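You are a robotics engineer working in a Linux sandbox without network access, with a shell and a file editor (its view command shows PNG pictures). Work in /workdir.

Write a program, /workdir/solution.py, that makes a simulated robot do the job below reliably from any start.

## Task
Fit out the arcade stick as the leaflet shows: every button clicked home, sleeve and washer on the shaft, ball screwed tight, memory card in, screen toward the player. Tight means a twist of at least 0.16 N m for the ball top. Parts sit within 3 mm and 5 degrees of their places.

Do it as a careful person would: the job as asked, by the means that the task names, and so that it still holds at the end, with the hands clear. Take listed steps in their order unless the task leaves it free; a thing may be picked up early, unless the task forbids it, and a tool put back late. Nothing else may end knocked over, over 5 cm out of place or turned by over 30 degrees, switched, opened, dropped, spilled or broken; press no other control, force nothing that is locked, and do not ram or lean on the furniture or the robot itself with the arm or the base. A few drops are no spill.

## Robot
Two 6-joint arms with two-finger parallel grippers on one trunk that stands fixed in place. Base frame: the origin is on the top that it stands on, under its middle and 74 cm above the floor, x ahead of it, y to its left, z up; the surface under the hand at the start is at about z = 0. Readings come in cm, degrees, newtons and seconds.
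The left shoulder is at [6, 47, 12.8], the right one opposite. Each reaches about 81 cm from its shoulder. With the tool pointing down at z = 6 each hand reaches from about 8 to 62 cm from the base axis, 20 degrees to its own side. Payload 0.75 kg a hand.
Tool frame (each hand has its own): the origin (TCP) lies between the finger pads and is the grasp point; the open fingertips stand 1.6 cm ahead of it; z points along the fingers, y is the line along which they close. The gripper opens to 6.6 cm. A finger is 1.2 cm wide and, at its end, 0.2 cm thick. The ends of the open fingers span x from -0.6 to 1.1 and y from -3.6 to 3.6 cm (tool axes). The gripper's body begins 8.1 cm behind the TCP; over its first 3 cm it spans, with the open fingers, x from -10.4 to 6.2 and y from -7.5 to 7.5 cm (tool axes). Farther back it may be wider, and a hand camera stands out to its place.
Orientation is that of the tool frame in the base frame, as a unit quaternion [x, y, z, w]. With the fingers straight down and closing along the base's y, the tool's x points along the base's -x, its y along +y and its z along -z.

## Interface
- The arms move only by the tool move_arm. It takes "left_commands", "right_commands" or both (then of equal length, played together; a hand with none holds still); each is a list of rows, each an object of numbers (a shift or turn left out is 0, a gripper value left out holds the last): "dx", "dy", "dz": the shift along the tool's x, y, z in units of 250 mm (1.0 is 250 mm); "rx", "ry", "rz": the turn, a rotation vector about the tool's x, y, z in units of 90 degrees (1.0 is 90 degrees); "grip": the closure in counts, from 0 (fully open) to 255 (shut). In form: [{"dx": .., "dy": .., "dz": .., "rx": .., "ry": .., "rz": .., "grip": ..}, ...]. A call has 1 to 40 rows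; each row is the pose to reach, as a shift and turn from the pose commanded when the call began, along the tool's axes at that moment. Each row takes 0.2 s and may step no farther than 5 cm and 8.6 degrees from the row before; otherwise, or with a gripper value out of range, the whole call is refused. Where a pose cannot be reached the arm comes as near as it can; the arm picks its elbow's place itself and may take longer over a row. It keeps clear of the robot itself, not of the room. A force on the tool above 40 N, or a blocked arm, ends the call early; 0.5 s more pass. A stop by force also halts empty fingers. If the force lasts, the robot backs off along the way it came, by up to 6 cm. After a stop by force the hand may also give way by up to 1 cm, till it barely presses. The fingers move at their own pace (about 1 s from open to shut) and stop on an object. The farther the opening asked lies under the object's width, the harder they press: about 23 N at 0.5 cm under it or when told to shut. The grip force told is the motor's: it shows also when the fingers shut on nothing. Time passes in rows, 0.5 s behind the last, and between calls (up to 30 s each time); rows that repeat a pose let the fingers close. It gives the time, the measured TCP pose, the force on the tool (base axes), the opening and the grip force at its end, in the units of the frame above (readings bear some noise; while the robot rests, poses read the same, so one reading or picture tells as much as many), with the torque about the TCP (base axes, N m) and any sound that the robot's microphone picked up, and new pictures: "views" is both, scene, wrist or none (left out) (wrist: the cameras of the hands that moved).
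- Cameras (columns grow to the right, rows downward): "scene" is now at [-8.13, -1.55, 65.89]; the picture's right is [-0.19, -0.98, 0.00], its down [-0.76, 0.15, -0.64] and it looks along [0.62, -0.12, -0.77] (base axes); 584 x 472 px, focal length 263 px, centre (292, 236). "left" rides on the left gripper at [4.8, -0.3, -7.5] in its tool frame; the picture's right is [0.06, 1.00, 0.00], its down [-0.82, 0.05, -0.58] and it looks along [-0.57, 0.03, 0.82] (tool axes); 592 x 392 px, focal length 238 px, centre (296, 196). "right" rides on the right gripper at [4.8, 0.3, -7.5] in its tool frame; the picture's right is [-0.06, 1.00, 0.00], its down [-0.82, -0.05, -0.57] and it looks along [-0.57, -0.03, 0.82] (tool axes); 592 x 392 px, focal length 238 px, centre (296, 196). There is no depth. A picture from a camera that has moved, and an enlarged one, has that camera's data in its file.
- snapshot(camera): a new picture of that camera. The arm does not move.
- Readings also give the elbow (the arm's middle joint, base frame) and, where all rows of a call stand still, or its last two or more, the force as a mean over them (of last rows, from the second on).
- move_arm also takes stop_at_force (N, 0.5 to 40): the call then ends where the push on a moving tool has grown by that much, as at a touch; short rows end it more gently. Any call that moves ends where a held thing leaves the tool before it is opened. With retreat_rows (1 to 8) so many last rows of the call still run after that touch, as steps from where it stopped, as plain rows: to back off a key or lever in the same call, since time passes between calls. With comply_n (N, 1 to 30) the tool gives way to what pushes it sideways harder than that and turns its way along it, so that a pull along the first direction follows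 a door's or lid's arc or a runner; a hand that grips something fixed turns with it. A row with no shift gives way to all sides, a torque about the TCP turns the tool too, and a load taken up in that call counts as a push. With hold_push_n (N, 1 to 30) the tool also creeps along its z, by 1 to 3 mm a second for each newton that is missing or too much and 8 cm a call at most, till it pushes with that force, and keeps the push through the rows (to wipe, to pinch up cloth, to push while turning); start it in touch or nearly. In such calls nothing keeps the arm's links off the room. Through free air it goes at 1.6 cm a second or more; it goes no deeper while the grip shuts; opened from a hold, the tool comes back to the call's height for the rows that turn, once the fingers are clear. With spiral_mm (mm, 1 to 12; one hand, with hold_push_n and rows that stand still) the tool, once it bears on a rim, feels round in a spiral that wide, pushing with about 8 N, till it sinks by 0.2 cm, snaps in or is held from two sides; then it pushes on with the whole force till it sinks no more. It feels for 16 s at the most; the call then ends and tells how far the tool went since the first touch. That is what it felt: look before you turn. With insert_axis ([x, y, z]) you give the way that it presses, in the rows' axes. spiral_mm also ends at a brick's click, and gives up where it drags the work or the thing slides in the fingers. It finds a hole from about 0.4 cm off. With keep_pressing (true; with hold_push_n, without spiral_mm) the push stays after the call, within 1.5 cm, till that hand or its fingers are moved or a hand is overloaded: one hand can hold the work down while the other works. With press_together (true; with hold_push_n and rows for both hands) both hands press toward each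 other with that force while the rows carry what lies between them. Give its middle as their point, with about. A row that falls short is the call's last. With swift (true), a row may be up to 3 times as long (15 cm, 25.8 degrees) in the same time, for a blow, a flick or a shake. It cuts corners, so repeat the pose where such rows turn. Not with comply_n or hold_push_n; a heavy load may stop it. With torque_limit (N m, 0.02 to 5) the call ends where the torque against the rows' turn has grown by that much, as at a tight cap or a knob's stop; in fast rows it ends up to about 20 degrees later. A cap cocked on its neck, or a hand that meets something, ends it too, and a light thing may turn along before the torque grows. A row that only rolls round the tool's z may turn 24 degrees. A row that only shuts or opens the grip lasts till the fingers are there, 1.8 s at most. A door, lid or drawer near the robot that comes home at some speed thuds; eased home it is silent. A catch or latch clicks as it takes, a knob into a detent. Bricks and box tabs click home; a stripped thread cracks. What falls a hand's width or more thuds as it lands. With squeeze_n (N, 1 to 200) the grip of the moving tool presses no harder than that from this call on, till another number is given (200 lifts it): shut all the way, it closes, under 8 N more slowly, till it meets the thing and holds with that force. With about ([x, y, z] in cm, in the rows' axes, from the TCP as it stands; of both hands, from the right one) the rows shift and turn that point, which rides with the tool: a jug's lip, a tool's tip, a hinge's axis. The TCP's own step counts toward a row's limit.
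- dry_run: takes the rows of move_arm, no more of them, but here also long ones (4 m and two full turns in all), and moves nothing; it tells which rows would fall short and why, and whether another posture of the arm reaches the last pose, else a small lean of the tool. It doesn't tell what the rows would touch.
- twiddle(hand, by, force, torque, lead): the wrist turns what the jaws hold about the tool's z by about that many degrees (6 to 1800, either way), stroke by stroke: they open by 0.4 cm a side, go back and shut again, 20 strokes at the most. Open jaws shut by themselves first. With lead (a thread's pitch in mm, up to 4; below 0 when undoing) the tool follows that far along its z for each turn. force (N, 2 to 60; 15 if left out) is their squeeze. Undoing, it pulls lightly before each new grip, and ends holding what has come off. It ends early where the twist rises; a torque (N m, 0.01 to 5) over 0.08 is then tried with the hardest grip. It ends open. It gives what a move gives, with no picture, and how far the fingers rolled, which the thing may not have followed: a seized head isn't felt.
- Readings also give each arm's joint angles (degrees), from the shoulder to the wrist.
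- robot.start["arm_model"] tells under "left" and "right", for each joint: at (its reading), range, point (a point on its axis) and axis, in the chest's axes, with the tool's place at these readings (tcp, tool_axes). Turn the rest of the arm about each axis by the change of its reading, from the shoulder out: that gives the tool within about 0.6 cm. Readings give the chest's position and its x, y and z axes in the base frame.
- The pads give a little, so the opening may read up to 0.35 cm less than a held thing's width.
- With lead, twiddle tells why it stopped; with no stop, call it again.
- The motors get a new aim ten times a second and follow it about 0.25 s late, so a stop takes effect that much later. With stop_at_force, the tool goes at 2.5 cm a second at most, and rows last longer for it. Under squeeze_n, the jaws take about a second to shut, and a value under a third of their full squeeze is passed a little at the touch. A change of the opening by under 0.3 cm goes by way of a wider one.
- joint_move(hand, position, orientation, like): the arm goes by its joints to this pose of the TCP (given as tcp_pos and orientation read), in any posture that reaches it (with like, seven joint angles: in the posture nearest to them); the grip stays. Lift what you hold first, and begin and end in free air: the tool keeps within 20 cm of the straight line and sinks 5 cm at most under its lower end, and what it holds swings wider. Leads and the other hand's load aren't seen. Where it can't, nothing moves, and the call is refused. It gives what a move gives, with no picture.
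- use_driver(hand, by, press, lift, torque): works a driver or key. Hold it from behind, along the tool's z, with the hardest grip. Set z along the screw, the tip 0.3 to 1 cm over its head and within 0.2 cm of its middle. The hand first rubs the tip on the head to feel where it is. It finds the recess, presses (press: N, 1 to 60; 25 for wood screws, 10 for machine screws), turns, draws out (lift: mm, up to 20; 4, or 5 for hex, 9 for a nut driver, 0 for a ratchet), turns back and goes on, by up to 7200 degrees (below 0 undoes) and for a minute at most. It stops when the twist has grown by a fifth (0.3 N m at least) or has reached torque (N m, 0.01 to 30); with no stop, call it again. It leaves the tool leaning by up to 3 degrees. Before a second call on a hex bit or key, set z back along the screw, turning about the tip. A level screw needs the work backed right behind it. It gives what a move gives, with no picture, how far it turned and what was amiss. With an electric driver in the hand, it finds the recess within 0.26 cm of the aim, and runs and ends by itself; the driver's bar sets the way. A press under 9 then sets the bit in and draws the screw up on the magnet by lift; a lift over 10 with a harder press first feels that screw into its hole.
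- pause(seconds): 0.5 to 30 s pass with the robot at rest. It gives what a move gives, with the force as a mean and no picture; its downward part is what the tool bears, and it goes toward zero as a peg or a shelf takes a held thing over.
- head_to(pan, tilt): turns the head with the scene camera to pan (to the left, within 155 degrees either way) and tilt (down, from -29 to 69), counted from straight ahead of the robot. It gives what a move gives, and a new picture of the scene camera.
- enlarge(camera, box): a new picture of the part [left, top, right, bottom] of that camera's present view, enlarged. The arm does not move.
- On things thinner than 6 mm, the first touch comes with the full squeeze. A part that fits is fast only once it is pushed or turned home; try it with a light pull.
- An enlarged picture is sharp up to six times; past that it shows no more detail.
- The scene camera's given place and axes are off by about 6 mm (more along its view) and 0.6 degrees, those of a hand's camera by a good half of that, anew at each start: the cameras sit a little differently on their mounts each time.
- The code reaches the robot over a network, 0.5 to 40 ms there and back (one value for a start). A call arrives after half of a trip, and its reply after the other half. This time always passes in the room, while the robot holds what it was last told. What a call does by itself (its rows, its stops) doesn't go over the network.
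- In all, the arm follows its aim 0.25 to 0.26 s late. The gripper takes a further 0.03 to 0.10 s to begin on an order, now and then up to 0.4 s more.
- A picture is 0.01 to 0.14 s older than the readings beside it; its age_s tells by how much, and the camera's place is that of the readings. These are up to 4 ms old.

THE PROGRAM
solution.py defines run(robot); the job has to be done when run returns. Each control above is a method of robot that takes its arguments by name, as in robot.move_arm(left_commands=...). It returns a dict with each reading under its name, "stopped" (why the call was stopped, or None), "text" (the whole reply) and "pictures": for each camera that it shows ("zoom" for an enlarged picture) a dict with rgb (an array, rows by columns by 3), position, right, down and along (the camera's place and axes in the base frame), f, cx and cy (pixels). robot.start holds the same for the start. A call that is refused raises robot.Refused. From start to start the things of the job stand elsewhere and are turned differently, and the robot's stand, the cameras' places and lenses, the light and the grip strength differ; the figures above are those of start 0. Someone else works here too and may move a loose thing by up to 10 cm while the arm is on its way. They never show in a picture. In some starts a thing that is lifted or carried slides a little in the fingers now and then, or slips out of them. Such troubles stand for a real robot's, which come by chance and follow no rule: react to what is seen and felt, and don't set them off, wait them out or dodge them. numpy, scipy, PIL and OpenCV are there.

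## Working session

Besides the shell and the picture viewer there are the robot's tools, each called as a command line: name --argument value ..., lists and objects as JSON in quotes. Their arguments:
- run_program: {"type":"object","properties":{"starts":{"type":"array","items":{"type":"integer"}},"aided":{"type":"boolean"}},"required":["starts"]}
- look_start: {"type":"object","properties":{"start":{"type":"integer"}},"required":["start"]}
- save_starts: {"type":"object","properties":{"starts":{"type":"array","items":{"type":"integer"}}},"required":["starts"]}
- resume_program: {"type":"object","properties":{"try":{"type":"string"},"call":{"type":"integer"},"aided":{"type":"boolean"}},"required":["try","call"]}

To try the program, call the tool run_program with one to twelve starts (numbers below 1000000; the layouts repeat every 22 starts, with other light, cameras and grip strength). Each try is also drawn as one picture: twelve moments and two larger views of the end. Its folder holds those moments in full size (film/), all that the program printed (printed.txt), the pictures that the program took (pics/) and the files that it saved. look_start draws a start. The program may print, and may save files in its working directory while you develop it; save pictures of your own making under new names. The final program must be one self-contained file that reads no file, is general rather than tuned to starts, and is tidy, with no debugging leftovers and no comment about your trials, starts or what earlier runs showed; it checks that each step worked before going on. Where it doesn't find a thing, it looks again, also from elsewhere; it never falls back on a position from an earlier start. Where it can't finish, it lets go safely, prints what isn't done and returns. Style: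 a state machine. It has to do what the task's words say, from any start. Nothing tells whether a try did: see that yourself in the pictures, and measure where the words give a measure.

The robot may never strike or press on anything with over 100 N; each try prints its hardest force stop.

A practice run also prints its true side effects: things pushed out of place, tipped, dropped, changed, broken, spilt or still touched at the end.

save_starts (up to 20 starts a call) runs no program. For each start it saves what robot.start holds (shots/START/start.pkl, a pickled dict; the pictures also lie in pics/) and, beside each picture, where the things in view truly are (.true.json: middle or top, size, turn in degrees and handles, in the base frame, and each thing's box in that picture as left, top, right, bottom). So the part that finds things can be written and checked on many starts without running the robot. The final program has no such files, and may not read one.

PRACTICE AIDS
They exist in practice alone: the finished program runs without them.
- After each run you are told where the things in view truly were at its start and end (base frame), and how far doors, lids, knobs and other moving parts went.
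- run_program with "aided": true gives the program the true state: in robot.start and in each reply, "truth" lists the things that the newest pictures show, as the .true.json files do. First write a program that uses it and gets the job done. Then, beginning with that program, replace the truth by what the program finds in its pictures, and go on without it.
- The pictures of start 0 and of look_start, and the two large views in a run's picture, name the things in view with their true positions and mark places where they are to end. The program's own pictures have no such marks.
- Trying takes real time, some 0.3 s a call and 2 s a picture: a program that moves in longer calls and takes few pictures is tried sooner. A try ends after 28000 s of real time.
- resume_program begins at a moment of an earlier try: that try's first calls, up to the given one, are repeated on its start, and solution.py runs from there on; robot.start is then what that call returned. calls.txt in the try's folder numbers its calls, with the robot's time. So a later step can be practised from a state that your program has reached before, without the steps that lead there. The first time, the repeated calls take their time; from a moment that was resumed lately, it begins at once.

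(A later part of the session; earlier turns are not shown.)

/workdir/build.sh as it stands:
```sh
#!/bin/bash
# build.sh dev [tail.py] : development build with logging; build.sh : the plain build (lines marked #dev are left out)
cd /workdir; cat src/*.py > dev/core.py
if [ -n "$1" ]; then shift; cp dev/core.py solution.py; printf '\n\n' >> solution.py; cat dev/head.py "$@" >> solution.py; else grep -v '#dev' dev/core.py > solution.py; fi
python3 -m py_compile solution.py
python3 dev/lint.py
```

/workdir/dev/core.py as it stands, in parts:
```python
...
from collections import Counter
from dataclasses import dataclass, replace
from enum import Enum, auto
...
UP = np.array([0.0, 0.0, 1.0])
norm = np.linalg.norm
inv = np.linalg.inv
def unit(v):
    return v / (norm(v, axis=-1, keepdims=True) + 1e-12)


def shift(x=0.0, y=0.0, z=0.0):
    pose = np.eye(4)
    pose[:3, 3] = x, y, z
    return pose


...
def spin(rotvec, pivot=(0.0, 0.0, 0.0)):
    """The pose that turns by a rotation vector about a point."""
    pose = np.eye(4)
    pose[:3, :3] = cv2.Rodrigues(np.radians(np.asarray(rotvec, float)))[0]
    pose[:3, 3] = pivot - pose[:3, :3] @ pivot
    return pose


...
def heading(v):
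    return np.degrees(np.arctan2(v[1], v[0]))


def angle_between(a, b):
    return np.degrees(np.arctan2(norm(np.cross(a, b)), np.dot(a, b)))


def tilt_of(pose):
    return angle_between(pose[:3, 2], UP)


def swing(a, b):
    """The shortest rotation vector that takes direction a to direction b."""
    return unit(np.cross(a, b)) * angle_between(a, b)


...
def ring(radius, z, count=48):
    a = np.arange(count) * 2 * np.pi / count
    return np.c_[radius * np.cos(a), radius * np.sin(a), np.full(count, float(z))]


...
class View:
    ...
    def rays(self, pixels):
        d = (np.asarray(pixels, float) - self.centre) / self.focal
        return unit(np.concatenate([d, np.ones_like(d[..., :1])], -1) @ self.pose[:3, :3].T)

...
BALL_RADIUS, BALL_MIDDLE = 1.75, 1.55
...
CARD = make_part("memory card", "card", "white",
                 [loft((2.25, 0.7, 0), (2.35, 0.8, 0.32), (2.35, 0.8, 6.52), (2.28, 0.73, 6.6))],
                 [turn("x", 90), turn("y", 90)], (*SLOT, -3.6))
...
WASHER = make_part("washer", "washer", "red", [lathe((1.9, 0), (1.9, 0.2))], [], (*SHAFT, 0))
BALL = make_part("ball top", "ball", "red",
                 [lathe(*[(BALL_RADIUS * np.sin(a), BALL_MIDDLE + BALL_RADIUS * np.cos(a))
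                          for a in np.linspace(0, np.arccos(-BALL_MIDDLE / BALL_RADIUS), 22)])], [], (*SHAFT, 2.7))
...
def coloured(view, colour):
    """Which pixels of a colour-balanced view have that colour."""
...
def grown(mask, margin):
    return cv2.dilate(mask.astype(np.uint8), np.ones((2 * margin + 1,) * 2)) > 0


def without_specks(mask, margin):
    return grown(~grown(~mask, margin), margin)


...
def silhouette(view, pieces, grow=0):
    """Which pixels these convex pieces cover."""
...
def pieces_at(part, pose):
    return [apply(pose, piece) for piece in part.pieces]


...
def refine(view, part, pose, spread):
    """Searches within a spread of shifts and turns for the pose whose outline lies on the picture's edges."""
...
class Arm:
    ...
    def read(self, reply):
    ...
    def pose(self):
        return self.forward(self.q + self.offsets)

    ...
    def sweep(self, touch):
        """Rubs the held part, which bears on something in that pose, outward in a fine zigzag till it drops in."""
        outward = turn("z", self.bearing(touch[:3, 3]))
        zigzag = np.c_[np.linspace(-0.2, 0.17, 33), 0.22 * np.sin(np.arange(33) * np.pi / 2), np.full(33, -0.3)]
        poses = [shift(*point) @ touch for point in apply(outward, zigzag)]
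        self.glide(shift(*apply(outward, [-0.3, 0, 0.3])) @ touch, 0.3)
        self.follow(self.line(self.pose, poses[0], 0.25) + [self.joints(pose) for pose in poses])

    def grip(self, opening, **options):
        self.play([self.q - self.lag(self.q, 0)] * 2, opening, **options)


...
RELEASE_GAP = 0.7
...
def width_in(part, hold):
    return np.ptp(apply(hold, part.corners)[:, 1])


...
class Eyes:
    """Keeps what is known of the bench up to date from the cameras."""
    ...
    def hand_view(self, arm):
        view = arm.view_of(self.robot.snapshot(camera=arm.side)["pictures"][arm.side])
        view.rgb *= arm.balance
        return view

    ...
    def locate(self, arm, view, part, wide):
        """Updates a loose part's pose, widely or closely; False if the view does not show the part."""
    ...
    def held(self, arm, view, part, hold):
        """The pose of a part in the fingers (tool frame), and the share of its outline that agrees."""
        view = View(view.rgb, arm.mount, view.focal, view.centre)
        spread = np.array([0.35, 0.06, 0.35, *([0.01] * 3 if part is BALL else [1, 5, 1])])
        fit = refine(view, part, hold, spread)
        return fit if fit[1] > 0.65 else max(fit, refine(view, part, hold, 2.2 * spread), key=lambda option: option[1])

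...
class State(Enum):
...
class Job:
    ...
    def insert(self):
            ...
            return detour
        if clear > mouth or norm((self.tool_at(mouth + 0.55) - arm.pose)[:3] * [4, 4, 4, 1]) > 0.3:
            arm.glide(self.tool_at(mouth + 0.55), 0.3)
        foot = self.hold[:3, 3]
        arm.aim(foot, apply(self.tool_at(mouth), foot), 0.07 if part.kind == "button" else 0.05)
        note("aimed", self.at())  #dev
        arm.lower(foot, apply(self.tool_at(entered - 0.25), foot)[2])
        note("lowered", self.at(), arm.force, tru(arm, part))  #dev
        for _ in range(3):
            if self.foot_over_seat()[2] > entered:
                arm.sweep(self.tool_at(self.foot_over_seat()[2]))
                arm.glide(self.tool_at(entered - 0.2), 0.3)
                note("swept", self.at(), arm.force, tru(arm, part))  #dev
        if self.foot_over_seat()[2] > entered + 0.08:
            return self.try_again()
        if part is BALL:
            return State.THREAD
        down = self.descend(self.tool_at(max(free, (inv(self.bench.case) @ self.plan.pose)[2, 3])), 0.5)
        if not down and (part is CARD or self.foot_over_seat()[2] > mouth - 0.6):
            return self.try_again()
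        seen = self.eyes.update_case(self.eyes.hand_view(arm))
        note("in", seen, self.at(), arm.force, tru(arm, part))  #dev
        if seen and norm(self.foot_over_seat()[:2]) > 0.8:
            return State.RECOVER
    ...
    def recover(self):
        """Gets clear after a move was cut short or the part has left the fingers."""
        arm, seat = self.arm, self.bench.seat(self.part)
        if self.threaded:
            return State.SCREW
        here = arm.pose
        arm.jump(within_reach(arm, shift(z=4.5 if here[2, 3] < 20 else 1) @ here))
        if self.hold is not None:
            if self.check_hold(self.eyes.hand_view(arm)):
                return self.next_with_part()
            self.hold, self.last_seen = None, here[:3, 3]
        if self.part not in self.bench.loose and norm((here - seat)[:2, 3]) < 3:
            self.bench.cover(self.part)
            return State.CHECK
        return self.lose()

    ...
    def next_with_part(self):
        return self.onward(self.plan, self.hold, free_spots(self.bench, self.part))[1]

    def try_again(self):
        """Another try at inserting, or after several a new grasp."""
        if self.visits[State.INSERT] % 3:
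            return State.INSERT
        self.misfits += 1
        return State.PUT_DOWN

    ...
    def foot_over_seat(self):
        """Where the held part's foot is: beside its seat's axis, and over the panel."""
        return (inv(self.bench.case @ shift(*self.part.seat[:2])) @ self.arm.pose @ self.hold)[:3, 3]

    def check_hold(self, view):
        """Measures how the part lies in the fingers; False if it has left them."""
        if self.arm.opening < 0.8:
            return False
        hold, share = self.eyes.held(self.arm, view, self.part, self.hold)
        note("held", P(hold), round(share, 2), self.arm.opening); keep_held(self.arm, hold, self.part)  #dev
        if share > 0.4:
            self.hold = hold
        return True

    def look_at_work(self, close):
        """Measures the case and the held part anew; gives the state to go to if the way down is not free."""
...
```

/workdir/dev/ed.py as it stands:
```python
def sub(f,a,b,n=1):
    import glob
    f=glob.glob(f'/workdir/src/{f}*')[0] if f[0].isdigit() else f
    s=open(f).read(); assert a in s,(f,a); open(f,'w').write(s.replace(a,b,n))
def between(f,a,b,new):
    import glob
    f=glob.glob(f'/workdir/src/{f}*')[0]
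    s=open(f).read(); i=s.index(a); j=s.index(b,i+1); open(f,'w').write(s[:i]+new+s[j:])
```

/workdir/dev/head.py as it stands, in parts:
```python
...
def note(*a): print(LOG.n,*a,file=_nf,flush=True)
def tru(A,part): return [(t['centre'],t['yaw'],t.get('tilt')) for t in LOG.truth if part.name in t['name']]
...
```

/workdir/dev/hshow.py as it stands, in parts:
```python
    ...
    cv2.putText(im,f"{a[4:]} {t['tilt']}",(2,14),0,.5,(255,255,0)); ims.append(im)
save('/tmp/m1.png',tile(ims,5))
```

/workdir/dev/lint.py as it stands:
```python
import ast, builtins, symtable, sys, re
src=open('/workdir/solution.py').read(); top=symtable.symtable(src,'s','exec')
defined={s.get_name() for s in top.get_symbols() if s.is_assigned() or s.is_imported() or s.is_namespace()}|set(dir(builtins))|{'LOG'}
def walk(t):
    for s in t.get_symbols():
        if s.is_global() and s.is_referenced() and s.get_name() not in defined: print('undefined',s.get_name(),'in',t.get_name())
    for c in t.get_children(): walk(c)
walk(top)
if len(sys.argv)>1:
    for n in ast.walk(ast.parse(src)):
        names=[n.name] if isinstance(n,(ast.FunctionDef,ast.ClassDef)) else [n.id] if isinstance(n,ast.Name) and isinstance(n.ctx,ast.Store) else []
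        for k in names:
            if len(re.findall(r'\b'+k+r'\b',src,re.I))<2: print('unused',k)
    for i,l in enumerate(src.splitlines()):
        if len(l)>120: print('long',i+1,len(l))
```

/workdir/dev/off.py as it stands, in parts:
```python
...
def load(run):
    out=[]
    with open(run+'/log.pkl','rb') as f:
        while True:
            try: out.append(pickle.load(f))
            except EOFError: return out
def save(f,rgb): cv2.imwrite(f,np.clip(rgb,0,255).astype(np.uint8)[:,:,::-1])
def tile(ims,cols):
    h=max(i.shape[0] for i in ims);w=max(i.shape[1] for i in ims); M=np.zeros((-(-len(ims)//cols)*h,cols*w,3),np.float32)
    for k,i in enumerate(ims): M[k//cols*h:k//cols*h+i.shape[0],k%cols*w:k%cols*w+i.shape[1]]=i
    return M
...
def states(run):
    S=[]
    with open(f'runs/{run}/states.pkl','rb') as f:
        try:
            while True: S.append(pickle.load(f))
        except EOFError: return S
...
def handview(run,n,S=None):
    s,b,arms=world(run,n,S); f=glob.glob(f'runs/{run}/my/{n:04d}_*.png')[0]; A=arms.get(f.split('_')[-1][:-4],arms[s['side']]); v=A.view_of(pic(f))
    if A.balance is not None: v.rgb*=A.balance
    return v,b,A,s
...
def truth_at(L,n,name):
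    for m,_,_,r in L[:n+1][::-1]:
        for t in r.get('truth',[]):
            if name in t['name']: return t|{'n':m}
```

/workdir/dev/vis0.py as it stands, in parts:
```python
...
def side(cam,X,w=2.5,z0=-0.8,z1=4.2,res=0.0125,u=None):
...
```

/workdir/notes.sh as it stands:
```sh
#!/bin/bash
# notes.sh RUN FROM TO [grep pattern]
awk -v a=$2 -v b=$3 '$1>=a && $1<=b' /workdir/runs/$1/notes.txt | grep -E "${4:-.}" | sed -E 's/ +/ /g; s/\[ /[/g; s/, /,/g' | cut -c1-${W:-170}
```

```bash
cd /workdir && n=$(grep -m1 'CHOOSE sleeve' runs/033_start49/notes.txt | cut -d' ' -f1); W=150 ./notes.sh 033_start49 $n $((n+75))
```

```text
327 over_seat [0.09 0.02 0.21 0.08 0.09] 0.86
327 check 0.20719717956552453 [([33.9,-11.0,5.0],-88.0,0)]
327 == CHOOSE sleeve right 433.2
327 choose 0.1 right 0.0 [8.33 -17.25 2.7 0. -0. ]
327 == GRASP sleeve right 433.2
329 locate True 0.83 0.8 [8.2 -17.72 0. -0. -0. ] [([8.6,-18.0,1.3],-26.0,0)]
331 locate False 0 1.0 [8.17 -17.72 0. -0. -0. ] [([8.6,-18.0,1.3],-26.0,0)]
334 gripped [-0.01 0.09 -0.02 -0.22 0.12] 1.22 1.41 hold [0.33 -0.02 2.68 0.11 -0.22]
336 held [0.14 0. 2.69 0.36 -0.44] 0.7 1.22
336 == CARRY sleeve right 448.4
336 carry 0.2 [25.99 -4.13 7.96 0.3 0.61] [64.71 26.46 81.15 0.71 72.38 47.94]
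338 held [0.18 0.01 2.55 -0.14 -1.99] 0.77 1.22
338 == INSERT sleeve right 453.5
341 held [0.17 0.01 2.61 0.03 -0.5 ] 0.8 1.22
344 aimed [0. 0.05 2.98 -0.11 -0.19]
345 lowered [0.02 0.06 2.33 -0.38 -0.8 ] [0.4 1.2 0.1] [([26.3,-4.6,9.0],-97.0,1)]
346 down 1.62 -0.25 [1.1 3. 0. ]
347 down 1.21 -0.1 [-1.4 -1.4 -1.6]
348 down 0.81 -0.16 [0. -0.2 -0.6]
349 down 0.4 -0.25 [0.3 1.7 0.4]
350 down 0.0 -0.1 [0.2 1.7 1.9]
351 in True [-0.02 0.11 0.2 0.14 0.11] [0.2 1.7 1.9] [([26.4,-4.5,6.8],-97.0,0)]
353 == CHECK sleeve right 471.1
355 over_seat [-0.06 0.05 -0.09 0.12 0.03] 0.78
355 check -0.0931959350516891 [([26.4,-4.5,6.6],-97.0,0)]
355 == CHOOSE washer right 472.6
355 choose 3.5 right 1.4 [23.08 11.04 2.97 18.86 -6.66]
355 == GRASP washer right 472.6
357 locate True 0.84 0.88 [22.77 11.05 1.8 -0. -0. ] [([23.4,10.6,1.9],-94.0,0)]
359 locate False 0 0.89 [22.72 11.03 1.8 -0. 0. ] [([23.4,10.6,1.9],-94.0,0)]
362 gripped [-0.03 0.1 -0.04 -0.28 0.26] 3.64 3.8 hold [0.35 -0.05 1.07 0.2 19.67]
364 held [0.33 0. 1.02 0.07 19.7 ] 0.95 3.64
364 == CARRY washer right 487.6
364 carry 2.1 [25.94 -4.19 7.86 5.39 -18.91] [71.79 19.82 94.48 -19.64 55.98 65.34]
366 held [0.36 0. 0.96 0.19 20.15] 0.88 3.64
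366 == INSERT washer right 492.2
369 held [0.35 0.01 0.98 0.1 19.73] 0.97 3.64
370 aimed [-0.02 -0.02 2.99 -0.09 -0.17]
371 lowered [0.03 -0.03 2.23 -0.34 -0.9 ] [-0.8 -0.7 0.9] [([26.3,-4.6,7.7],-151.0,27)]
374 swept [-0.05 0.07 2.18 0.02 0.02] [-0.4 -1.5 2.3] [([26.3,-4.5,7.6],-150.0,29)]
375 !! blocked stopped in row 4 (right hand): the held thing left the tool; the commanded pose is now the measured one
375 == RECOVER washer right 510.9
377 held [-2.19 -0.01 1.08 -1.5 32.48] 0.5 1.44
377 == CARRY washer right 511.8
377 carry 3.3 [24.77 -6.28 7.94 27.76 -16.95] [67.34 6.93 117.8 -11.83 23.49 15.73]
379 held [-3.19 -0.12 2.21 -0.58 11.26] 0.41 1.44
379 == INSERT washer right 516.1
382 held [-3.25 -0.13 2.29 -0.27 12.65] 0.3 1.44
385 aimed [-0.09 0.04 3.35 0.22 0.21]
386 lowered [0.06 -0.02 1.99 -0.65 -1.32] [-0.3 -1. -0.3] [([24.3,-9.0,8.1],-120.0,89)]
387 in True [0.06 -0.01 1.99 -0.6 -1.29] [-0.3 -1. -0.3] [([24.3,-9.0,8.1],-120.0,89)]
389 == CHECK washer right 528.1
391 over_seat [0. 0. -0.16 -0.02 -0.04] 0.11
391 check None [([22.3,-12.4,7.2],46.0,89)]
391 == CHECK washer right 529.1
393 over_seat [0.02 -0.01 -0.37 0.01 0.06] 0.12
393 check None [([22.3,-12.4,7.2],46.0,89)]
393 == SURVEY washer right 532.0
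400 survey True {'ball t': [10.9,3.2,-0.0]}
400 == CHOOSE washer right 538.3
400 == SEARCH washer right 538.3
402 == CHOOSE washer right 547.8
402 == SEARCH washer right 547.8
```

```bash
cd /workdir && W=130 ./notes.sh 033_start31 404 760 'examined|put |choose|screen|lowered'
```

```text
407 examined False 0 [0. 0. 1.] [([25.3,0.1,1.7],-17.0,125)]
407 choose 8.8 right 3.5 [24.78 0.43 2.04 -10. 0. ]
426 put [44.3 -47.98 -0.19 -0.32 -0.69] [-0.01 0.01 1. ]
431 examined False 0 [0. 0. 1.] [([44.6,-48.1,1.7],-107.0,125)]
434 examined True -170 [-0.82 -0.05 -0.57] [([44.6,-48.1,1.7],-107.0,125)]
434 choose 36.5 right 0.0 [44.18 -48.07 2.05 0. -0. ]
454 put [45.48 -48.8 1.23 -42.73 -73.89] [-0.86 0.5 0.08]
459 examined False 0 [0. 0. 1.] [([44.6,-48.0,1.7],-116.0,84)]
462 examined False 0 [0. 0. 1.] [([44.6,-48.0,1.7],-116.0,84)]
465 examined False 0 [0. 0. 1.] [([44.6,-48.0,1.7],-116.0,84)]
468 examined False 0 [0. 0. 1.] [([44.6,-48.0,1.7],-116.0,84)]
471 examined False 0 [0. 0. 1.] [([44.6,-48.0,1.7],-116.0,84)]
471 choose 0.8 right 0.0 [44.22 -47.91 2.05 0. -0. ]
490 lowered [0.08 -0.06 3.7 -0.46 -0.57] [-0.4 -2.2 0.4] [([28.5,-7.2,10.6],62.0,84)]
506 lowered [-0.1 -0.05 3.71 -0.24 -0.31] [-0.3 -1. 3.2] [([28.4,-7.0,10.6],61.0,84)]
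522 lowered [0. -0.01 3.74 -0.63 -0.67] [-0.9 -2.3 1.3] [([28.4,-7.1,10.6],61.0,84)]
538 put [44.17 -47.94 -0.13 -0.15 -1.37] [-0.02 0. 1. ]
543 examined False 0 [0. 0. 1.] [([44.4,-48.1,1.7],-115.0,84)]
546 examined False 0 [0. 0. 1.] [([44.4,-48.1,1.7],-115.0,84)]
549 examined False 0 [0. 0. 1.] [([44.4,-48.1,1.7],-115.0,84)]
552 examined False 0 [0. 0. 1.] [([44.4,-48.1,1.7],-115.0,84)]
555 examined False 0 [0. 0. 1.] [([44.4,-48.1,1.7],-115.0,84)]
555 choose 0.8 right 0.0 [44.08 -47.98 2.05 0. -0. ]
574 lowered [-0.07 -0. 3.69 -0.13 -0.57] [-0.9 -3. 2.7] [([28.5,-7.0,10.6],63.0,83)]
591 lowered [-0.02 -0.04 3.71 -0.49 -0.47] [0.8 0.1 1.7] [([28.5,-7.0,10.6],62.0,84)]
605 lowered [-0.03 0.03 3.68 -0.33 -0.72] [0.6 -0.5 3.2] [([28.5,-7.0,10.6],63.0,84)]
621 put [44.23 -47.91 -0.13 -0.04 -1.49] [-0.03 0. 1. ]
626 examined False 0 [0. 0. 1.] [([44.5,-48.0,1.7],-114.0,84)]
629 examined False 0 [0. 0. 1.] [([44.5,-48.0,1.7],-114.0,84)]
632 examined False 0 [0. 0. 1.] [([44.5,-48.0,1.7],-114.0,84)]
635 examined False 0 [0. 0. 1.] [([44.5,-48.0,1.7],-114.0,84)]
638 examined False 0 [0. 0. 1.] [([44.5,-48.0,1.7],-114.0,84)]
638 choose 40.7 right 2.6 [44.44 -47.97 1.94 0. 38. ]
660 put [43.43 -42.7 1.4 -42.78 -73.76] [-0.86 0.5 0.08]
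666 examined True 74 [0.28 -0.35 -0.89] [([41.8,-42.3,1.6],20.0,154)]
666 choose 39.2 right 1.0 [41.43 -42.31 2.04 7.81 6.24]
684 put [43.53 -42.7 1.45 -42.05 -74.38] [-0.87 0.49 0.08]
690 examined True 62 [-0.43 0.6 -0.67] [([41.0,-42.2,1.6],-126.0,131)]
690 choose 37.8 right 1.3 [40.66 -42.12 2.04 -8.12 -5.84]
709 put [45.48 -48.72 1.25 -42.81 -73.8 ] [-0.86 0.5 0.08]
714 examined False 0 [0. 0. 1.] [([44.1,-48.8,1.7],-123.0,84)]
717 examined False 0 [0. 0. 1.] [([44.1,-48.8,1.7],-123.0,84)]
720 examined False 0 [0. 0. 1.] [([44.1,-48.8,1.7],-123.0,84)]
723 examined False 0 [0. 0. 1.] [([44.1,-48.8,1.7],-123.0,84)]
726 examined False 0 [0. 0. 1.] [([44.1,-48.8,1.7],-123.0,84)]
726 choose 0.8 right 0.0 [43.78 -48.71 2.05 0. -0. ]
748 lowered [-0.05 0.05 3.72 -0.59 -0.44] [-0.8 -0.4 2.3] [([28.6,-7.0,10.6],53.0,84)]
```

```bash
cd /workdir && rm -f /tmp/m?.png; cat > /tmp/a.py <<'EOF'
from off import *
ims=[]
for n in (407,431,434,459,462,465,468,471,666,690):
    v,b,A,s=handview('033_start31',n); im=v.rgb[20:372,120:472].copy(); im=cv2.resize(im,(280,280)); cv2.putText(im,str(n),(2,14),0,.5,(255,255,0)); ims.append(im)
save('/tmp/m1.png',tile(ims,5))
EOF
./py /tmp/a.py
```

```text
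(no output)
```

View /tmp/m1.png

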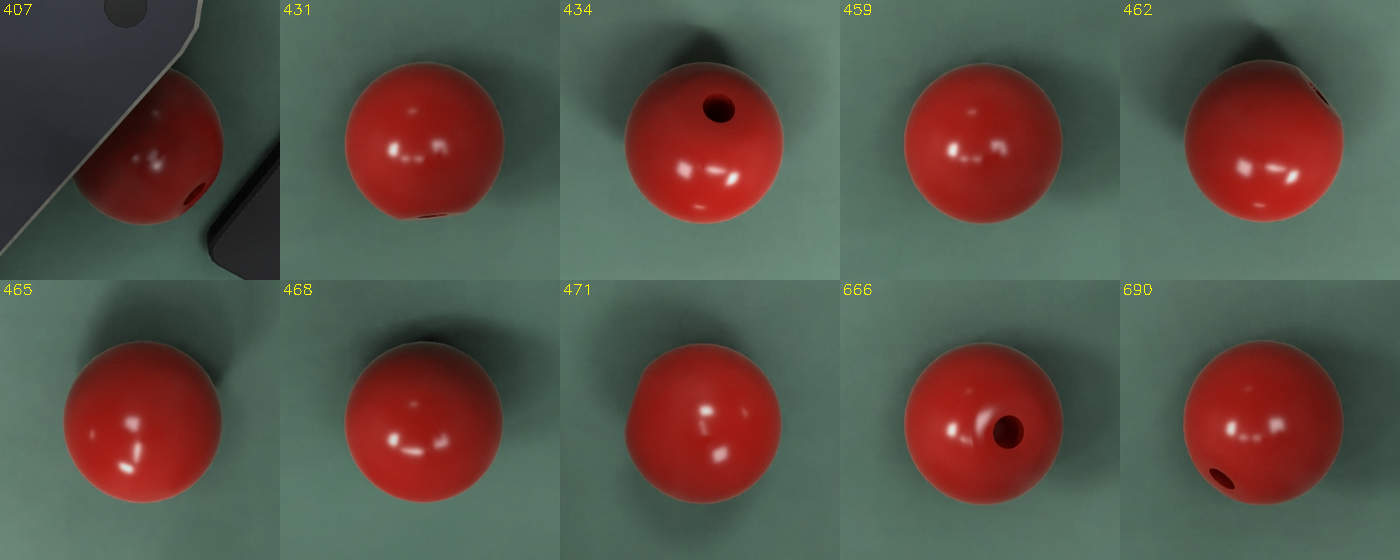

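```bash
cd /workdir && cat > /tmp/e.py <<'EOF'
from ed import *
between('30','def with_hole','def find_leaflet','''def ball_facing(middle, hole):
    """The pose of the ball with its hole in that direction."""
    return spin(swing(-UP, hole), middle) @ shift(*middle - BALL_MIDDLE * UP)


def with_hole(view, pose):
    """Whether the view shows the ball's hole or the flat around it, and the ball's pose.

    If the hole is not seen although it was thought to face the camera, it is taken to be underneath."""
    middle = BALL.middle(pose)
    away, scale = unit(middle - view.eye), view.focal / norm(middle - view.eye)
    round_side = refine(view, BALL, ball_facing(middle, away), [0.2] * 3 + [0.01] * 3)[0]
    within = ~grown(~silhouette(view, pieces_at(BALL, round_side)), int(0.04 * scale) + 1)
    red, green, _ = cv2.split(cv2.GaussianBlur(view.rgb, (0, 0), 0.8))
    disc = cv2.getStructuringElement(cv2.MORPH_ELLIPSE, (int(scale) | 1,) * 2)
    dark = np.all([image < 0.72 * cv2.morphologyEx(image, cv2.MORPH_CLOSE, disc) for image in (red, red - green)], 0)
    signs = within & (dark & (red > 1.2 * green) | coloured(view, "mat"))
    _, _, stats, centres = cv2.connectedComponentsWithStats(signs.astype(np.uint8))
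    for label in np.argsort(-stats[:, 4]):
        if 0.015 < stats[label, 4] / scale ** 2 < 0.6:
            ray = view.rays(centres[label])
            offset = np.cross(ray, np.cross(ray, BALL.middle(round_side) - view.eye))
            return True, ball_facing(middle, offset - ray * np.sqrt(max(0, BALL_MIDDLE ** 2 - offset @ offset)))
    return False, pose if angle_between(pose[:3, 2], away) > 65 else ball_facing(middle, -UP)


''')
between('70','''        sides = [-pose[:3, 1]''','''        for look in looks''','''        sides = [-pose[:3, 1], pose[:3, 1]] if part is CARD else [UP]
        if self.last_seen is None:
            looks = [sides]
        else:
            sides += sorted(ring(1, 0, 4), key=lambda side: side @ pose[:3, 2]) if part is BALL else []
            looks = [[side] for side in sides if side[2] > -0.5]
''')
between('70','''        if part is BALL and self.misfits > 1''','''        return State.CHOOSE if self.examined''','''        if part is BALL and self.misfits:  # its hole lies aslant, on the side that the camera cannot get round to
            beyond = unit(point[:2] - self.arm.shoulder[:2])
            bench.loose[part], self.misfits = ball_facing(part.middle(bench.loose[part]), np.r_[beyond, -0.7]), 0
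''')
EOF
./py /tmp/e.py && ./build.sh dev; cat > dev/chk_hole.py <<'EOF'
from off import *
import re
from multiprocessing import Pool
cv2.setNumThreads(1); core.note=lambda *a:None
def job(run):
    S=states(run); L=load('runs/'+run); out=[]; seen=set()
    for n,old in re.findall(r'(\d+) examined (\w+)',open(f'runs/{run}/notes.txt').read()):
        n=int(n); v,b,A,s=handview(run,n-1,S)
        if s['part']!='ball top' or BALL not in b.loose: continue
        t=truth_at(L,n,'ball top'); key=(t['tilt'],*(v.eye/4).round(),round(t['yaw']/20))
        if key in seen: continue
        seen.add(key); A.opening=6.6
        if not Eyes(None,b).locate(A,v,BALL,True): out.append((run,n,'lost',t['tilt'],0,0)); continue
        z=handview(run,n,S)[0]; shown,p=with_hole(z,b.loose[BALL]); out.append((run,n,shown,t['tilt'],round(tilt_of(p)),round(heading(p[:,2]))))
    return out
with Pool() as P_: O=sum(P_.map(job,[os.path.basename(r) for a in sys.argv[1:] for r in sorted(glob.glob(f'runs/{a}*'))],1),[])
print(len(O),'views;',sum(o[3]<5 and o[2] is False for o in O),'upright and not shown')
print('; '.join(f"{o[0][:3]}_{o[0][9:]}:{o[1]} t{o[3]} "+(f"{o[4]}@{o[5]}" if o[2] is True else str(o[2])) for o in O if o[3]>=5 or o[2] is not False))
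EOF
./py dev/chk_hole.py 027 031 032 033
```

```text
147 views; 111 upright and not shown
031_3:1043 t117 118@172; 031_3:1065 t54 False; 031_5:962 t54 False; 031_6:889 t117 False; 031_6:923 t117 False; 031_6:1060 t54 False; 031_6:1140 t54 False; 031_7:1331 t39 False; 031_7:1369 t54 False; 033_31:407 t125 122@-94; 033_31:431 t125 False; 033_31:434 t125 126@-176; 033_31:459 t84 False; 033_31:462 t84 False; 033_31:465 t84 False; 033_31:468 t84 False; 033_31:471 t84 False; 033_31:666 t154 154@-52; 033_31:690 t131 131@127; 033_31:921 t151 151@-97; 033_31:949 t84 False; 033_31:952 t84 False; 033_31:956 t84 False; 033_31:962 t84 False; 033_31:1041 t84 False; 033_31:1044 t84 False; 033_31:1047 t84 False; 033_31:1050 t84 False; 033_31:1053 t84 87@150; 033_31:1161 t150 149@-113; 033_31:1189 t117 False; 033_31:1192 t117 119@143; 033_31:1318 t84 False; 033_31:1399 t131 128@128; 033_31:1420 t100 False; 033_31:1423 t100 101@158
```

```bash
cd /workdir && rm -f /tmp/m?.png; cat > /tmp/a.py <<'EOF'
from off import *
core.note=lambda *a:None
ims=[]
for run,n in [('033_start31',n) for n in (431,462,471,1189,1420)]+[('031_start6',889)]:
    v,b,A,s=handview(run,n-1); A.opening=6.6; Eyes(None,b).locate(A,v,BALL,True); view=handview(run,n)[0]; pose=b.loose[BALL]
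    middle = BALL.middle(pose)
    away, scale = unit(middle - view.eye), view.focal / norm(middle - view.eye)
    round_side,sh = refine(view, BALL, ball_facing(middle, away), [0.2] * 3 + [0.01] * 3)
    within = ~grown(~silhouette(view, pieces_at(BALL, round_side)), int(0.04 * scale) + 1)
    m=coloured(view,'mat'); print(scale,sh,(m&within).sum()/scale**2)
    im=view.rgb.copy(); im[m]*=[1,1,2]; im[within&grown(~within,1)]=255
    im=im[50:342,150:442].copy();  cv2.putText(im,str(n),(2,14),0,.5,(255,255,0)); ims.append(im)
save('/tmp/m1.png',tile(ims,3))
EOF
./py /tmp/a.py
```

```text
56.34252034530118 0.703125 0.011025429179813133
55.68270961342303 0.71875 0.00032252195137925997
56.306582526602654 0.78125 0.014193652740835616
56.4752642665484 0.71875 0.010973660013620908
56.34860176973155 0.796875 0.0
58.71784673857856 0.71875 0.014502062158021944
```

View /tmp/m1.png

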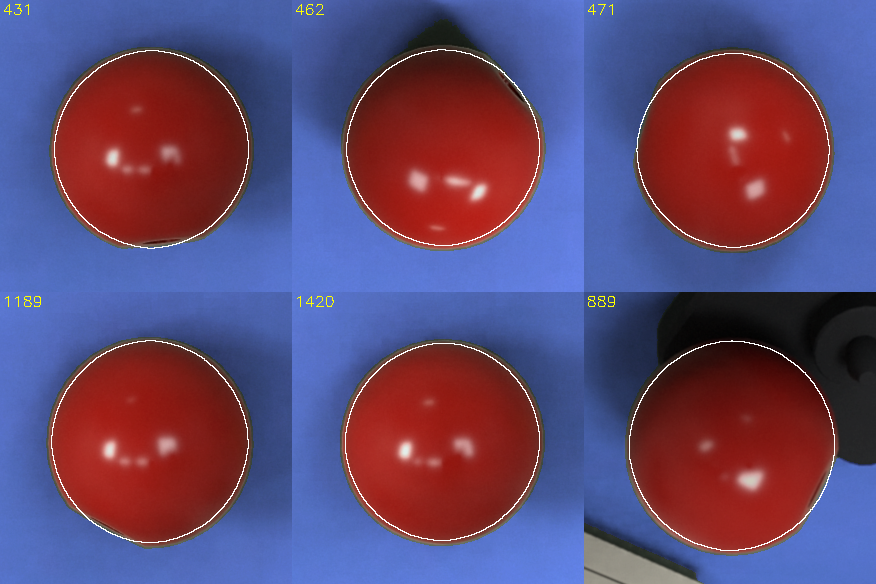

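```bash
cd /workdir && cat > /tmp/e.py <<'EOF'
from ed import *
sub('30','''    within = ~grown(~silhouette(view, pieces_at(BALL, round_side)), int(0.04 * scale) + 1)
''','''    within = silhouette(view, pieces_at(BALL, round_side))
''')
sub('30','''    signs = within & (dark & (red > 1.2 * green) | coloured(view, "mat"))
''','''    signs = without_specks(within & (dark & (red > 1.2 * green) | coloured(view, "mat")), 1)
''')
EOF
./py /tmp/e.py && ./build.sh dev; ./py dev/chk_hole.py 027 031 032 033
```

```text
147 views; 111 upright and not shown
031_3:1043 t117 118@172; 031_3:1065 t54 False; 031_5:962 t54 False; 031_6:889 t117 114@-67; 031_6:923 t117 False; 031_6:1060 t54 False; 031_6:1140 t54 False; 031_7:1331 t39 False; 031_7:1369 t54 False; 033_31:407 t125 False; 033_31:431 t125 121@-176; 033_31:434 t125 126@-176; 033_31:459 t84 False; 033_31:462 t84 79@148; 033_31:465 t84 False; 033_31:468 t84 False; 033_31:471 t84 87@149; 033_31:666 t154 154@-52; 033_31:690 t131 131@127; 033_31:921 t151 151@-97; 033_31:949 t84 False; 033_31:952 t84 False; 033_31:956 t84 False; 033_31:962 t84 87@150; 033_31:1041 t84 False; 033_31:1044 t84 79@147; 033_31:1047 t84 False; 033_31:1050 t84 False; 033_31:1053 t84 87@149; 033_31:1161 t150 149@-113; 033_31:1189 t117 115@146; 033_31:1192 t117 119@143; 033_31:1318 t84 False; 033_31:1399 t131 128@128; 033_31:1420 t100 False; 033_31:1423 t100 101@158
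```

```bash
cd /workdir && cat > /tmp/e.py <<'EOF'
from ed import *
sub('30','''    signs = without_specks(within & (dark & (red > 1.2 * green) | coloured(view, "mat")), 1)
''','''    signs = within & dark & (red > 1.2 * green) | without_specks(within & coloured(view, "mat"), 1)
''')
sub('10','from dataclasses','from contextlib import suppress\nfrom dataclasses')
sub('70','''        here = arm.pose
''','''        if not self.holding():
            with suppress(Blocked):
                arm.grip(arm.opening + 2 * RELEASE_GAP)
            self.hold = None
        here = arm.pose
''')
between('70','''        if self.hold is not None:
            if self.check_hold(self.eyes''','''        if self.part not in self.bench.loose and''','''        if self.check_hold(self.eyes.hand_view(arm)):
            return self.next_with_part()
        self.hold, self.last_seen = None, here[:3, 3]
''')
sub('70','''    def check_hold(self, view):
        """Measures how the part lies in the fingers; False if it has left them."""
        if self.arm.opening < 0.8:
''','''    def holding(self):
        return self.hold is not None and self.arm.opening > 0.6 * width_in(self.part, self.hold)

    def check_hold(self, view):
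        """Measures how the part lies in the fingers; False if it has left them."""
        if not self.holding():
''')
sub('70','''        for _ in range(3):
            if self.foot_over_seat()[2] > entered:''','''        if part is WASHER:  # if it lands on the sleeve's rim, it tips in the fingers and does not stop them
            if (detour := self.look_at_work(close=True)):
                return detour
            note("tipped", tilt_of(inv(self.bench.case) @ arm.pose @ self.hold))  #dev
            if tilt_of(inv(self.bench.case) @ arm.pose @ self.hold) > 15:
                return self.try_again()
        for _ in range(3):
            if self.foot_over_seat()[2] > entered and part is not WASHER:''')
sub('70','''        if self.visits[State.INSERT] % 3:
            return State.INSERT
''','''        if self.visits[State.INSERT] % 3:
            return State.CARRY
''')
sub('60','''*([0.01] * 3 if part is BALL else [1, 5, 1])])''','''*{BALL: [0.01] * 3, WASHER: [1, 12, 1]}.get(part, [1, 5, 1])])''')
EOF
./py /tmp/e.py && ./build.sh dev; ./py dev/chk_hole.py 033_start31 | cut -c1-200; for r in runs/03[23]*; do awk -v r=$r '/ == /{p=$4} /lowered/ && p=="washer"{print substr(r,6),$0}' $r/notes.txt; done | tr -s ' ' | cut -c1-130
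```

```text
27 views; 0 upright and not shown
033_31:407 t125 122@-94; 033_31:431 t125 121@-176; 033_31:434 t125 126@-176; 033_31:459 t84 False; 033_31:462 t84 79@148; 033_31:465 t84 False; 033_31:468 t84 False; 033_31:471 t84 87@149; 033_31:666 
032_start22 420 lowered [-0.02 -0.03 2.56 0.36 -0.15] [ 0.5 -1. 6.3] [([35.0, -17.8, 8.0], -60.0, 0)]
032_start23 398 lowered [ 0.07 -0.16 1.97 -0.76 -1.12] [1.3 2.4 0.1] [([27.8, -4.8, 7.3], -161.0, 2)]
032_start24 376 lowered [-0.02 -0.05 2.6 -0.54 -0.76] [ 0. -0.6 0.9] [([34.9, -10.2, 8.0], -136.0, 1)]
032_start25 421 lowered [ 0.04 0.03 1.92 -0.51 -1.5 ] [-0.3 -1.2 0.2] [([26.7, -8.1, 7.3], -157.0, 2)]
032_start26 400 lowered [-0.14 -0.1 1.8 -0.41 1.38] [ 2.1 -5.5 1.7] [([29.4, -3.5, 7.1], -94.0, 2)]
032_start27 398 lowered [-0.02 -0.02 2.43 -0.42 -0.66] [0.9 0.3 3.5] [([26.4, -4.5, 7.8], -155.0, 11)]
032_start28 411 lowered [ 0.06 -0.08 1.85 -1.19 -1.13] [ 0. 0.1 -0.2] [([30.5, -8.6, 7.2], -132.0, 2)]
032_start30 410 lowered [ 0.04 -0.06 2.5 -1.19 -0.72] [-0.9 0.2 2.8] [([30.2, -6.0, 8.0], -135.0, 5)]
032_start32 408 lowered [-0.07 -0.09 2.71 0.26 0.47] [-0.5 2.4 3.5] [([24.2, -4.5, 8.0], -103.0, 1)]
032_start51 371 lowered [-0.01 -0. 2.58 -0.28 -0.68] [-0.1 -0.7 1.3] [([26.9, -4.3, 8.0], -155.0, 1)]
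033_start28 398 lowered [-0.02 -0.12 2.03 -0.9 -0.79] [ 1.8 1.9 -0.1] [([30.4, -8.6, 7.4], -132.0, 1)]
033_start31 396 lowered [ 0.12 -0.09 2.11 -0.66 -1.17] [-0.5 0.3 -0.2] [([28.3, -7.0, 7.6], -156.0, 2)]
033_start44 404 lowered [-0.04 -0.04 2.52 0.52 -0.57] [-0.5 -1. 5.6] [([35.2, -17.6, 8.0], -63.0, 2)]
033_start45 372 lowered [-0. -0.05 2.47 -0.13 -0.51] [0.3 0.4 3.4] [([27.8, -4.7, 7.9], -138.0, 4)]
033_start46 369 lowered [-0.01 0.01 2.6 -0.57 -0.65] [-0.2 -1.4 3.3] [([35.0, -10.3, 8.0], -132.0, 1)]
033_start47 392 lowered [-0.02 -0.02 2.4 -0.48 -0.63] [0.5 0.3 2.9] [([26.6, -8.0, 7.8], -157.0, 13)]
033_start48 375 lowered [ 0.02 -0.02 2.62 -0.38 -0.75] [0.1 1.3 3. ] [([29.4, -3.6, 8.0], -125.0, 1)]
033_start49 371 lowered [ 0.03 -0.03 2.23 -0.34 -0.9 ] [-0.8 -0.7 0.9] [([26.3, -4.6, 7.7], -151.0, 27)]
033_start49 386 lowered [ 0.06 -0.02 1.99 -0.65 -1.32] [-0.3 -1. -0.3] [([24.3, -9.0, 8.1], -120.0, 89)]
033_start50 380 lowered [ 0.1 -0.09 1.97 -0.76 -0.94] [ 0.1 -1.4 -1.2] [([30.4, -8.6, 7.4], -128.0, 2)]
033_start52 390 lowered [ 0.09 -0.11 1.84 -1.69 -1.33] [-1.8 -2.3 -0.5] [([30.2, -6.1, 7.3], -151.0, 2)]
033_start54 405 lowered [ 0.07 -0.06 2.61 -0.09 -1.27] [-0.9 0.1 1.7] [([24.2, -4.7, 8.0], -165.0, 1)]
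033_start73 454 lowered [-0.01 -0.02 2.55 0.05 0.52] [ 0.4 -3.1 4.5] [([26.9, -4.2, 8.0], -105.0, 1)]
```

```bash
cd /workdir && cat > /tmp/e.py <<'EOF'
from ed import *
between('70','''        if part is WASHER:  # if it lands''','''                arm.sweep(''','''        for _ in range(3):
            if self.foot_over_seat()[2] > entered:
''')
sub('70','''        if self.foot_over_seat()[2] > entered + 0.08:
            return self.try_again()
''','''        if part is WASHER and (detour := self.look_at_work(close=True)):  # the sleeve's rim may have tipped it
            return detour
        note("tipped", tilt_of(inv(self.bench.case) @ arm.pose @ self.hold), tru(arm, part))  #dev
        if self.foot_over_seat()[2] > entered + 0.08 or tilt_of(inv(self.bench.case) @ arm.pose @ self.hold) > 16:
            return self.try_again()
''')
EOF
./py /tmp/e.py && ./resume.py 033_start49 366
```

```text
call 366 INSERT washer
```

resume_program --try "033_start49" --call 366 --aided true

```text
start 49: the program ran to its end; ended at 749 s after 150 calls; force stops 0; side effects: none; picture: runs/034_start49/film.png
truly, at the start (base frame, cm): arcade stick case middle [27.8, -13.4, 4.5], turned -89.0 degrees; shaft sleeve middle [8.6, -18.0, 1.3], turned -26.0 degrees; dust washer middle [23.4, 10.6, 1.9], turned -94.0 degrees; memory card middle [38.1, 9.7, 3.3], turned -110.0 degrees; large red button middle [13.1, -30.5, 1.5], turned 118.0 degrees; large yellow button middle [29.9, -32.2, 1.5], turned -99.0 degrees; large green button middle [25.8, -46.8, 1.5], turned -51.0 degrees; large blue button middle [53.7, -43.9, 1.5], turned -171.0 degrees; large white button middle [40.0, -36.1, 1.5], turned 150.0 degrees; large purple button middle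 [13.5, -10.9, 1.5], turned 54.0 degrees; small orange button middle [25.0, -38.8, 1.5], turned 1.0 degrees; small pink button middle [40.8, -17.1, 1.5], turned -130.0 degrees; ball top middle [11.2, 2.7, 1.6], turned -14.0 degrees; leaflet middle [59.1, 53.0, 13.3], turned -90.0 degrees; red scrap tray middle [36.3, 34.0, 1.3], turned -90.0 degrees; new fan middle [23.3, 35.5, 2.8], turned -90.0 degrees
truly, at the end (base frame, cm): arcade stick case middle [27.5, -13.6, 4.5], turned -87.0 degrees; shaft sleeve middle [25.8, -4.9, 6.6], turned -81.0 degrees; dust washer middle [25.8, -4.8, 5.4], turned -132.0 degrees; memory card middle [33.6, -11.2, 5.0], turned -87.0 degrees; large red button middle [22.9, -14.6, 4.6], turned 106.0 degrees; large yellow button middle [24.4, -18.4, 4.6], turned -99.0 degrees; large green button middle [24.6, -22.2, 4.6], turned -10.0 degrees; large blue button middle [26.9, -15.2, 4.6], turned -91.0 degrees; large white button middle [28.4, -18.9, 4.6], turned 171.0 degrees; large purple button middle [28.6, -22.7, 4.6], turned 13.0 degrees; small orange button middle [34.0, -20.1, 4.6], turned 36.0 degrees; small pink button middle [34.2, -23.9, 4.6], turned -98.0 degrees; ball top middle [25.9, -4.9, 9.7], turned 131.0 degrees; new fan middle [23.3, 35.5, 2.8], turned -90.0 degrees; fan holder middle [23.3, 35.5, 0.9], turned -90.0 degrees; red scrap tray middle [36.3, 34.0, 1.3], turned -90.0 degrees
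The arcade stick is fitted out.
```

```bash
cd /workdir && W=130 ./notes.sh 034_start49 0 45 'held|tipped|==|lowered|swept|in '; W=130 ./notes.sh 034_start49 60 150 'stroke|twists'
```

```text
1 == PREPARE washer right 493.3
1 == INSERT washer right 493.3
4 held [0.36 0.01 0.97 0.1 19.81] 0.95 3.64
9 lowered [0.03 -0.02 2.28 -0.3 -0.82] [0.4 -1.1 1. ] [([26.3,-4.6,7.7],-152.0,22)]
12 swept [-0.03 0.07 2.17 -0.15 0.14] [-1. -2.2 4.5] [([26.3,-4.5,7.6],-151.0,27)]
14 held [0.3 0.02 0.95 -4.42 -7.23] 0.77 3.6
14 tipped 27.308665328980346 [([26.3,-4.5,7.6],-151.0,27)]
14 == CARRY washer right 512.6
16 held [0.31 0.01 0.92 -5.32 -5.82] 0.94 3.6
16 == INSERT washer right 516.5
19 held [0.32 0.02 0.92 -5.63 -6.87] 0.94 3.6
21 lowered [-0.06 -0.04 2.6 -0.29 -0.46] [-0.2 -0.6 3.6] [([26.3,-4.5,8.0],-137.0,1)]
24 swept [-0.04 -0.01 1.63 0.02 -0.17] [2.9 4.1 1.3] [([26.3,-4.5,7.1],-136.0,4)]
26 held [0.34 0.01 0.86 -7.86 -9.76] 0.84 3.56
26 tipped 3.5247108693523583 [([26.3,-4.5,7.1],-136.0,4)]
27 in True [-0.02 -0.02 1.7 1.51 3.18] [2.9 4.1 1.3] [([26.3,-4.5,7.1],-136.0,4)]
29 == CHECK washer right 538.1
31 == CHOOSE ball top right 539.0
31 == EXAMINE ball top right 539.0
34 == CHOOSE ball top right 546.0
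34 == GRASP ball top right 546.0
43 held [-0.24 0. 2.16 -0.1 -9.99] 0.75 3.28
43 == PUT_DOWN ball top right 565.8
45 held [-0.21 -0.01 2.11 -0.1 -9.99] 0.84 3.28
88 first stroke [-0.02 0.17 3.3 1.38 1.04] [2.2 -0.2 -5.8] [([26.3,-4.6,10.2],20.0,0)]
94 stroke 0.03917324910480508 [-1.5 1.1 -0.5] [([26.2,-4.7,10.2],84.0,0)]
100 stroke 0.07169200644897543 [0.9 0.1 0.2] [([26.2,-4.7,10.1],149.0,0)]
106 stroke 0.020336361156601177 [2.6 5.3 -0.5] [([26.1,-4.8,10.0],-139.0,0)]
112 stroke 0.011573220786030045 [0.9 0.6 -0.2] [([26.1,-4.8,9.9],-74.0,0)]
118 stroke 0.03711105242519547 [-0.3 1. 0. ] [([26.0,-4.8,9.8],-8.0,0)]
124 stroke 0.04958827179025318 [-1.4 -3.3 1.2] [([25.9,-4.9,9.7],60.0,0)]
130 stroke 0.10020741054982306 [1.4 0.6 0.5] [([25.9,-4.9,9.7],143.0,0)]
144 twists [0.19 0.19 0.25 0.29 0.27 0.31 0.35 0.29 0.36] [([25.9,-4.9,9.7],131.0,0)]
```

```bash
cd /workdir && ./resume.py 033_start31 404; W=150 ./notes.sh 033_start28 95 135 'press|==|check|over_seat|in |locate|lowered'; W=150 ./notes.sh 033_start73 290 390 'held|==|lowered|swept|gripped|in |down'
```

```text
call 404 CHOOSE ball top
97 in True [-0.13 0.08 -0.67 0.22 0.4 ] [1.3 0.9 2.3] [([31.3,-18.9,6.6],-25.0,11)]
99 == PRESS blue button right 147.2
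101 over_seat [0.02 0.04 1.91 0.01 -0.04] 0.59
101 == CHECK blue button right 149.8
103 over_seat [-0.02 0.07 0.5 -0.13 -0.06] 0.38
103 check None [([31.6,-18.6,6.2],-25.0,27)]
103 == CHECK blue button right 151.3
105 over_seat [-0.03 0.04 0.45 -0.12 -0.07] 0.39
105 check None [([31.6,-18.6,6.2],-25.0,27)]
105 == SURVEY blue button right 154.2
112 == CHOOSE blue button right 159.6
112 == GRASP blue button right 159.6
114 locate True 0.81 0.87 [30.5 -19.05 4.82 -17.81 20.48] [([31.6,-18.6,6.2],-25.0,27)]
116 locate False 0 0.93 [30.53 -19.01 4.8 -16.2 19.42] [([31.6,-18.6,6.2],-25.0,27)]
121 == CARRY blue button right 182.5
123 == INSERT blue button right 185.7
127 lowered [-0.01 -0.01 -0.2 -0.12 -0.38] [1.3 1.5 0.2] [([31.3,-18.9,6.6],-16.0,1)]
129 in True [-0.04 0.05 -0.45 0.04 0.14] [0.5 2.1 0.4] [([31.3,-18.9,6.3],-15.0,0)]
131 == PRESS blue button right 195.3
133 over_seat [-0.03 0.03 0.07 -0.17 -0.24] 0.91
135 press [0.01 -0.03 0.26] [0.5 0.6 -0.5] 
296 gripped [0.1 -0.03 0.06 -0.5 -0.12] 4.59 4.75 hold [-1.66 0.03 5.84 -0.35 -19.72]
298 held [-2.29 0.06 5.57 -0.76 -26.05] 0.91 4.59
298 == CARRY memory card right 400.4
300 held [-2.28 0.08 5.61 -0.9 -25.98] 0.89 4.59
300 == INSERT memory card right 404.8
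303 held [-2.21 0.04 5.53 -0.55 -25.74] 0.78 4.59
309 lowered [0.02 0.03 -0.03 -0.49 -0.81] [0.9 0.5 3.9] [([33.9,-11.0,8.6],-91.0,7)]
312 swept [-0.11 0.14 -0.08 0.34 0.53] [0. 0.4 3.4] [([33.9,-11.0,8.6],-91.0,6)]
315 swept [-0.11 0.17 -0.07 0.22 0.31] [4.8 3.3 5.8] [([34.0,-11.0,8.5],-91.0,6)]
318 swept [-0.03 0.11 -0.05 0.34 0.31] [-0.4 -0.8 -1.4] [([33.9,-11.0,8.6],-91.0,6)]
318 == INSERT memory card right 446.0
321 held [-2.2 0. 5.52 -0.13 -25.73] 0.78 4.59
325 lowered [0.02 -0. -0.02 -0.16 -1.13] [-1.6 -2.9 -0.5] [([33.8,-11.0,8.6],-91.0,7)]
328 swept [-0.09 0.15 -0.07 0.31 0.36] [5. 4.1 7.7] [([34.0,-10.9,8.6],-91.0,6)]
331 swept [-0.02 0.13 -0.07 0.42 0.39] [-1.3 -1.7 -0.8] [([33.9,-11.1,8.6],-91.0,6)]
334 swept [-0.11 0.22 -0.08 0.53 0.42] [1.2 0.3 1.5] [([34.0,-11.0,8.6],-91.0,6)]
335 down 2.76 0.45 [1.3 1.3 6. ]
335 == INSERT memory card right 486.6
338 held [-2.2 -0.02 5.51 0.16 -25.71] 0.77 4.59
340 lowered [-0.03 0.05 -0.02 -0.14 -0.78] [1.3 0.2 2.9] [([33.9,-11.0,8.6],-91.0,7)]
343 swept [-0.1 0.14 -0.03 0.33 0.45] [-0.7 -0.9 -0.3] [([33.9,-11.0,8.6],-91.0,6)]
346 swept [-0.1 0.19 -0.03 0.45 0.45] [-0.4 -0.5 1.4] [([34.0,-11.0,8.6],-91.0,6)]
349 swept [-0.12 0.14 -0.05 0.33 0.26] [2.3 0.9 4. ] [([33.9,-11.0,8.5],-91.0,6)]
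349 == PUT_DOWN memory card right 524.1
351 held [-2.32 -0.01 6.07 -0.11 -24.62] 0.75 4.59
353 down 1.08 -0.02 [-1.1 -0.1 -0.4]
354 down 0.81 0.05 [0.6 -0.9 -0.4]
355 down 0.54 0.08 [-1.6 1.3 -1.1]
356 down 0.27 0.24 [-0.2 0.6 1.4]
357 down 0.0 0.49 [-0.8 0. 7.8]
359 == CHOOSE memory card right 541.0
359 == EXAMINE memory card right 541.0
362 == CHOOSE memory card right 544.5
362 == GRASP memory card right 544.5
369 gripped [-0.03 0.04 0.11 -0.09 0.53] 1.49 1.67 hold [0.28 -0.08 6.21 0.53 -0.09]
371 held [0.28 -0.07 6.42 0.81 1.07] 0.7 1.49
371 == CARRY memory card right 560.4
373 held [0.33 -0.06 6.33 0.55 0.85] 0.72 1.49
373 == INSERT memory card right 565.8
376 held [0.34 -0.09 6.32 0.85 0.95] 0.72 1.49
379 lowered [0.1 -0.03 -0.59 -0.49 -1.62] [1.7 0.9 -0.7] [([34.1,-11.0,8.1],-91.0,1)]
380 down 2.25 -0.16 [0.2 0.2 -0.8]
381 down 1.8 0.16 [-1.1 -2.7 -1.8]
382 down 1.35 -0.03 [-0.8 -1. -1.2]
383 down 0.9 0.02 [-1.4 -1. -1.2]
384 down 0.45 -0.05 [-0.1 -0.9 -1.6]
385 down 0.0 -0.08 [-0.5 -1.2 -0.7]
386 in True [0.03 0.01 -3.39 -0.05 0.05] [-0.5 -1.2 -0.7] [([34.2,-11.0,5.2],-91.0,1)]
388 == PRESS memory card right 584.4
```

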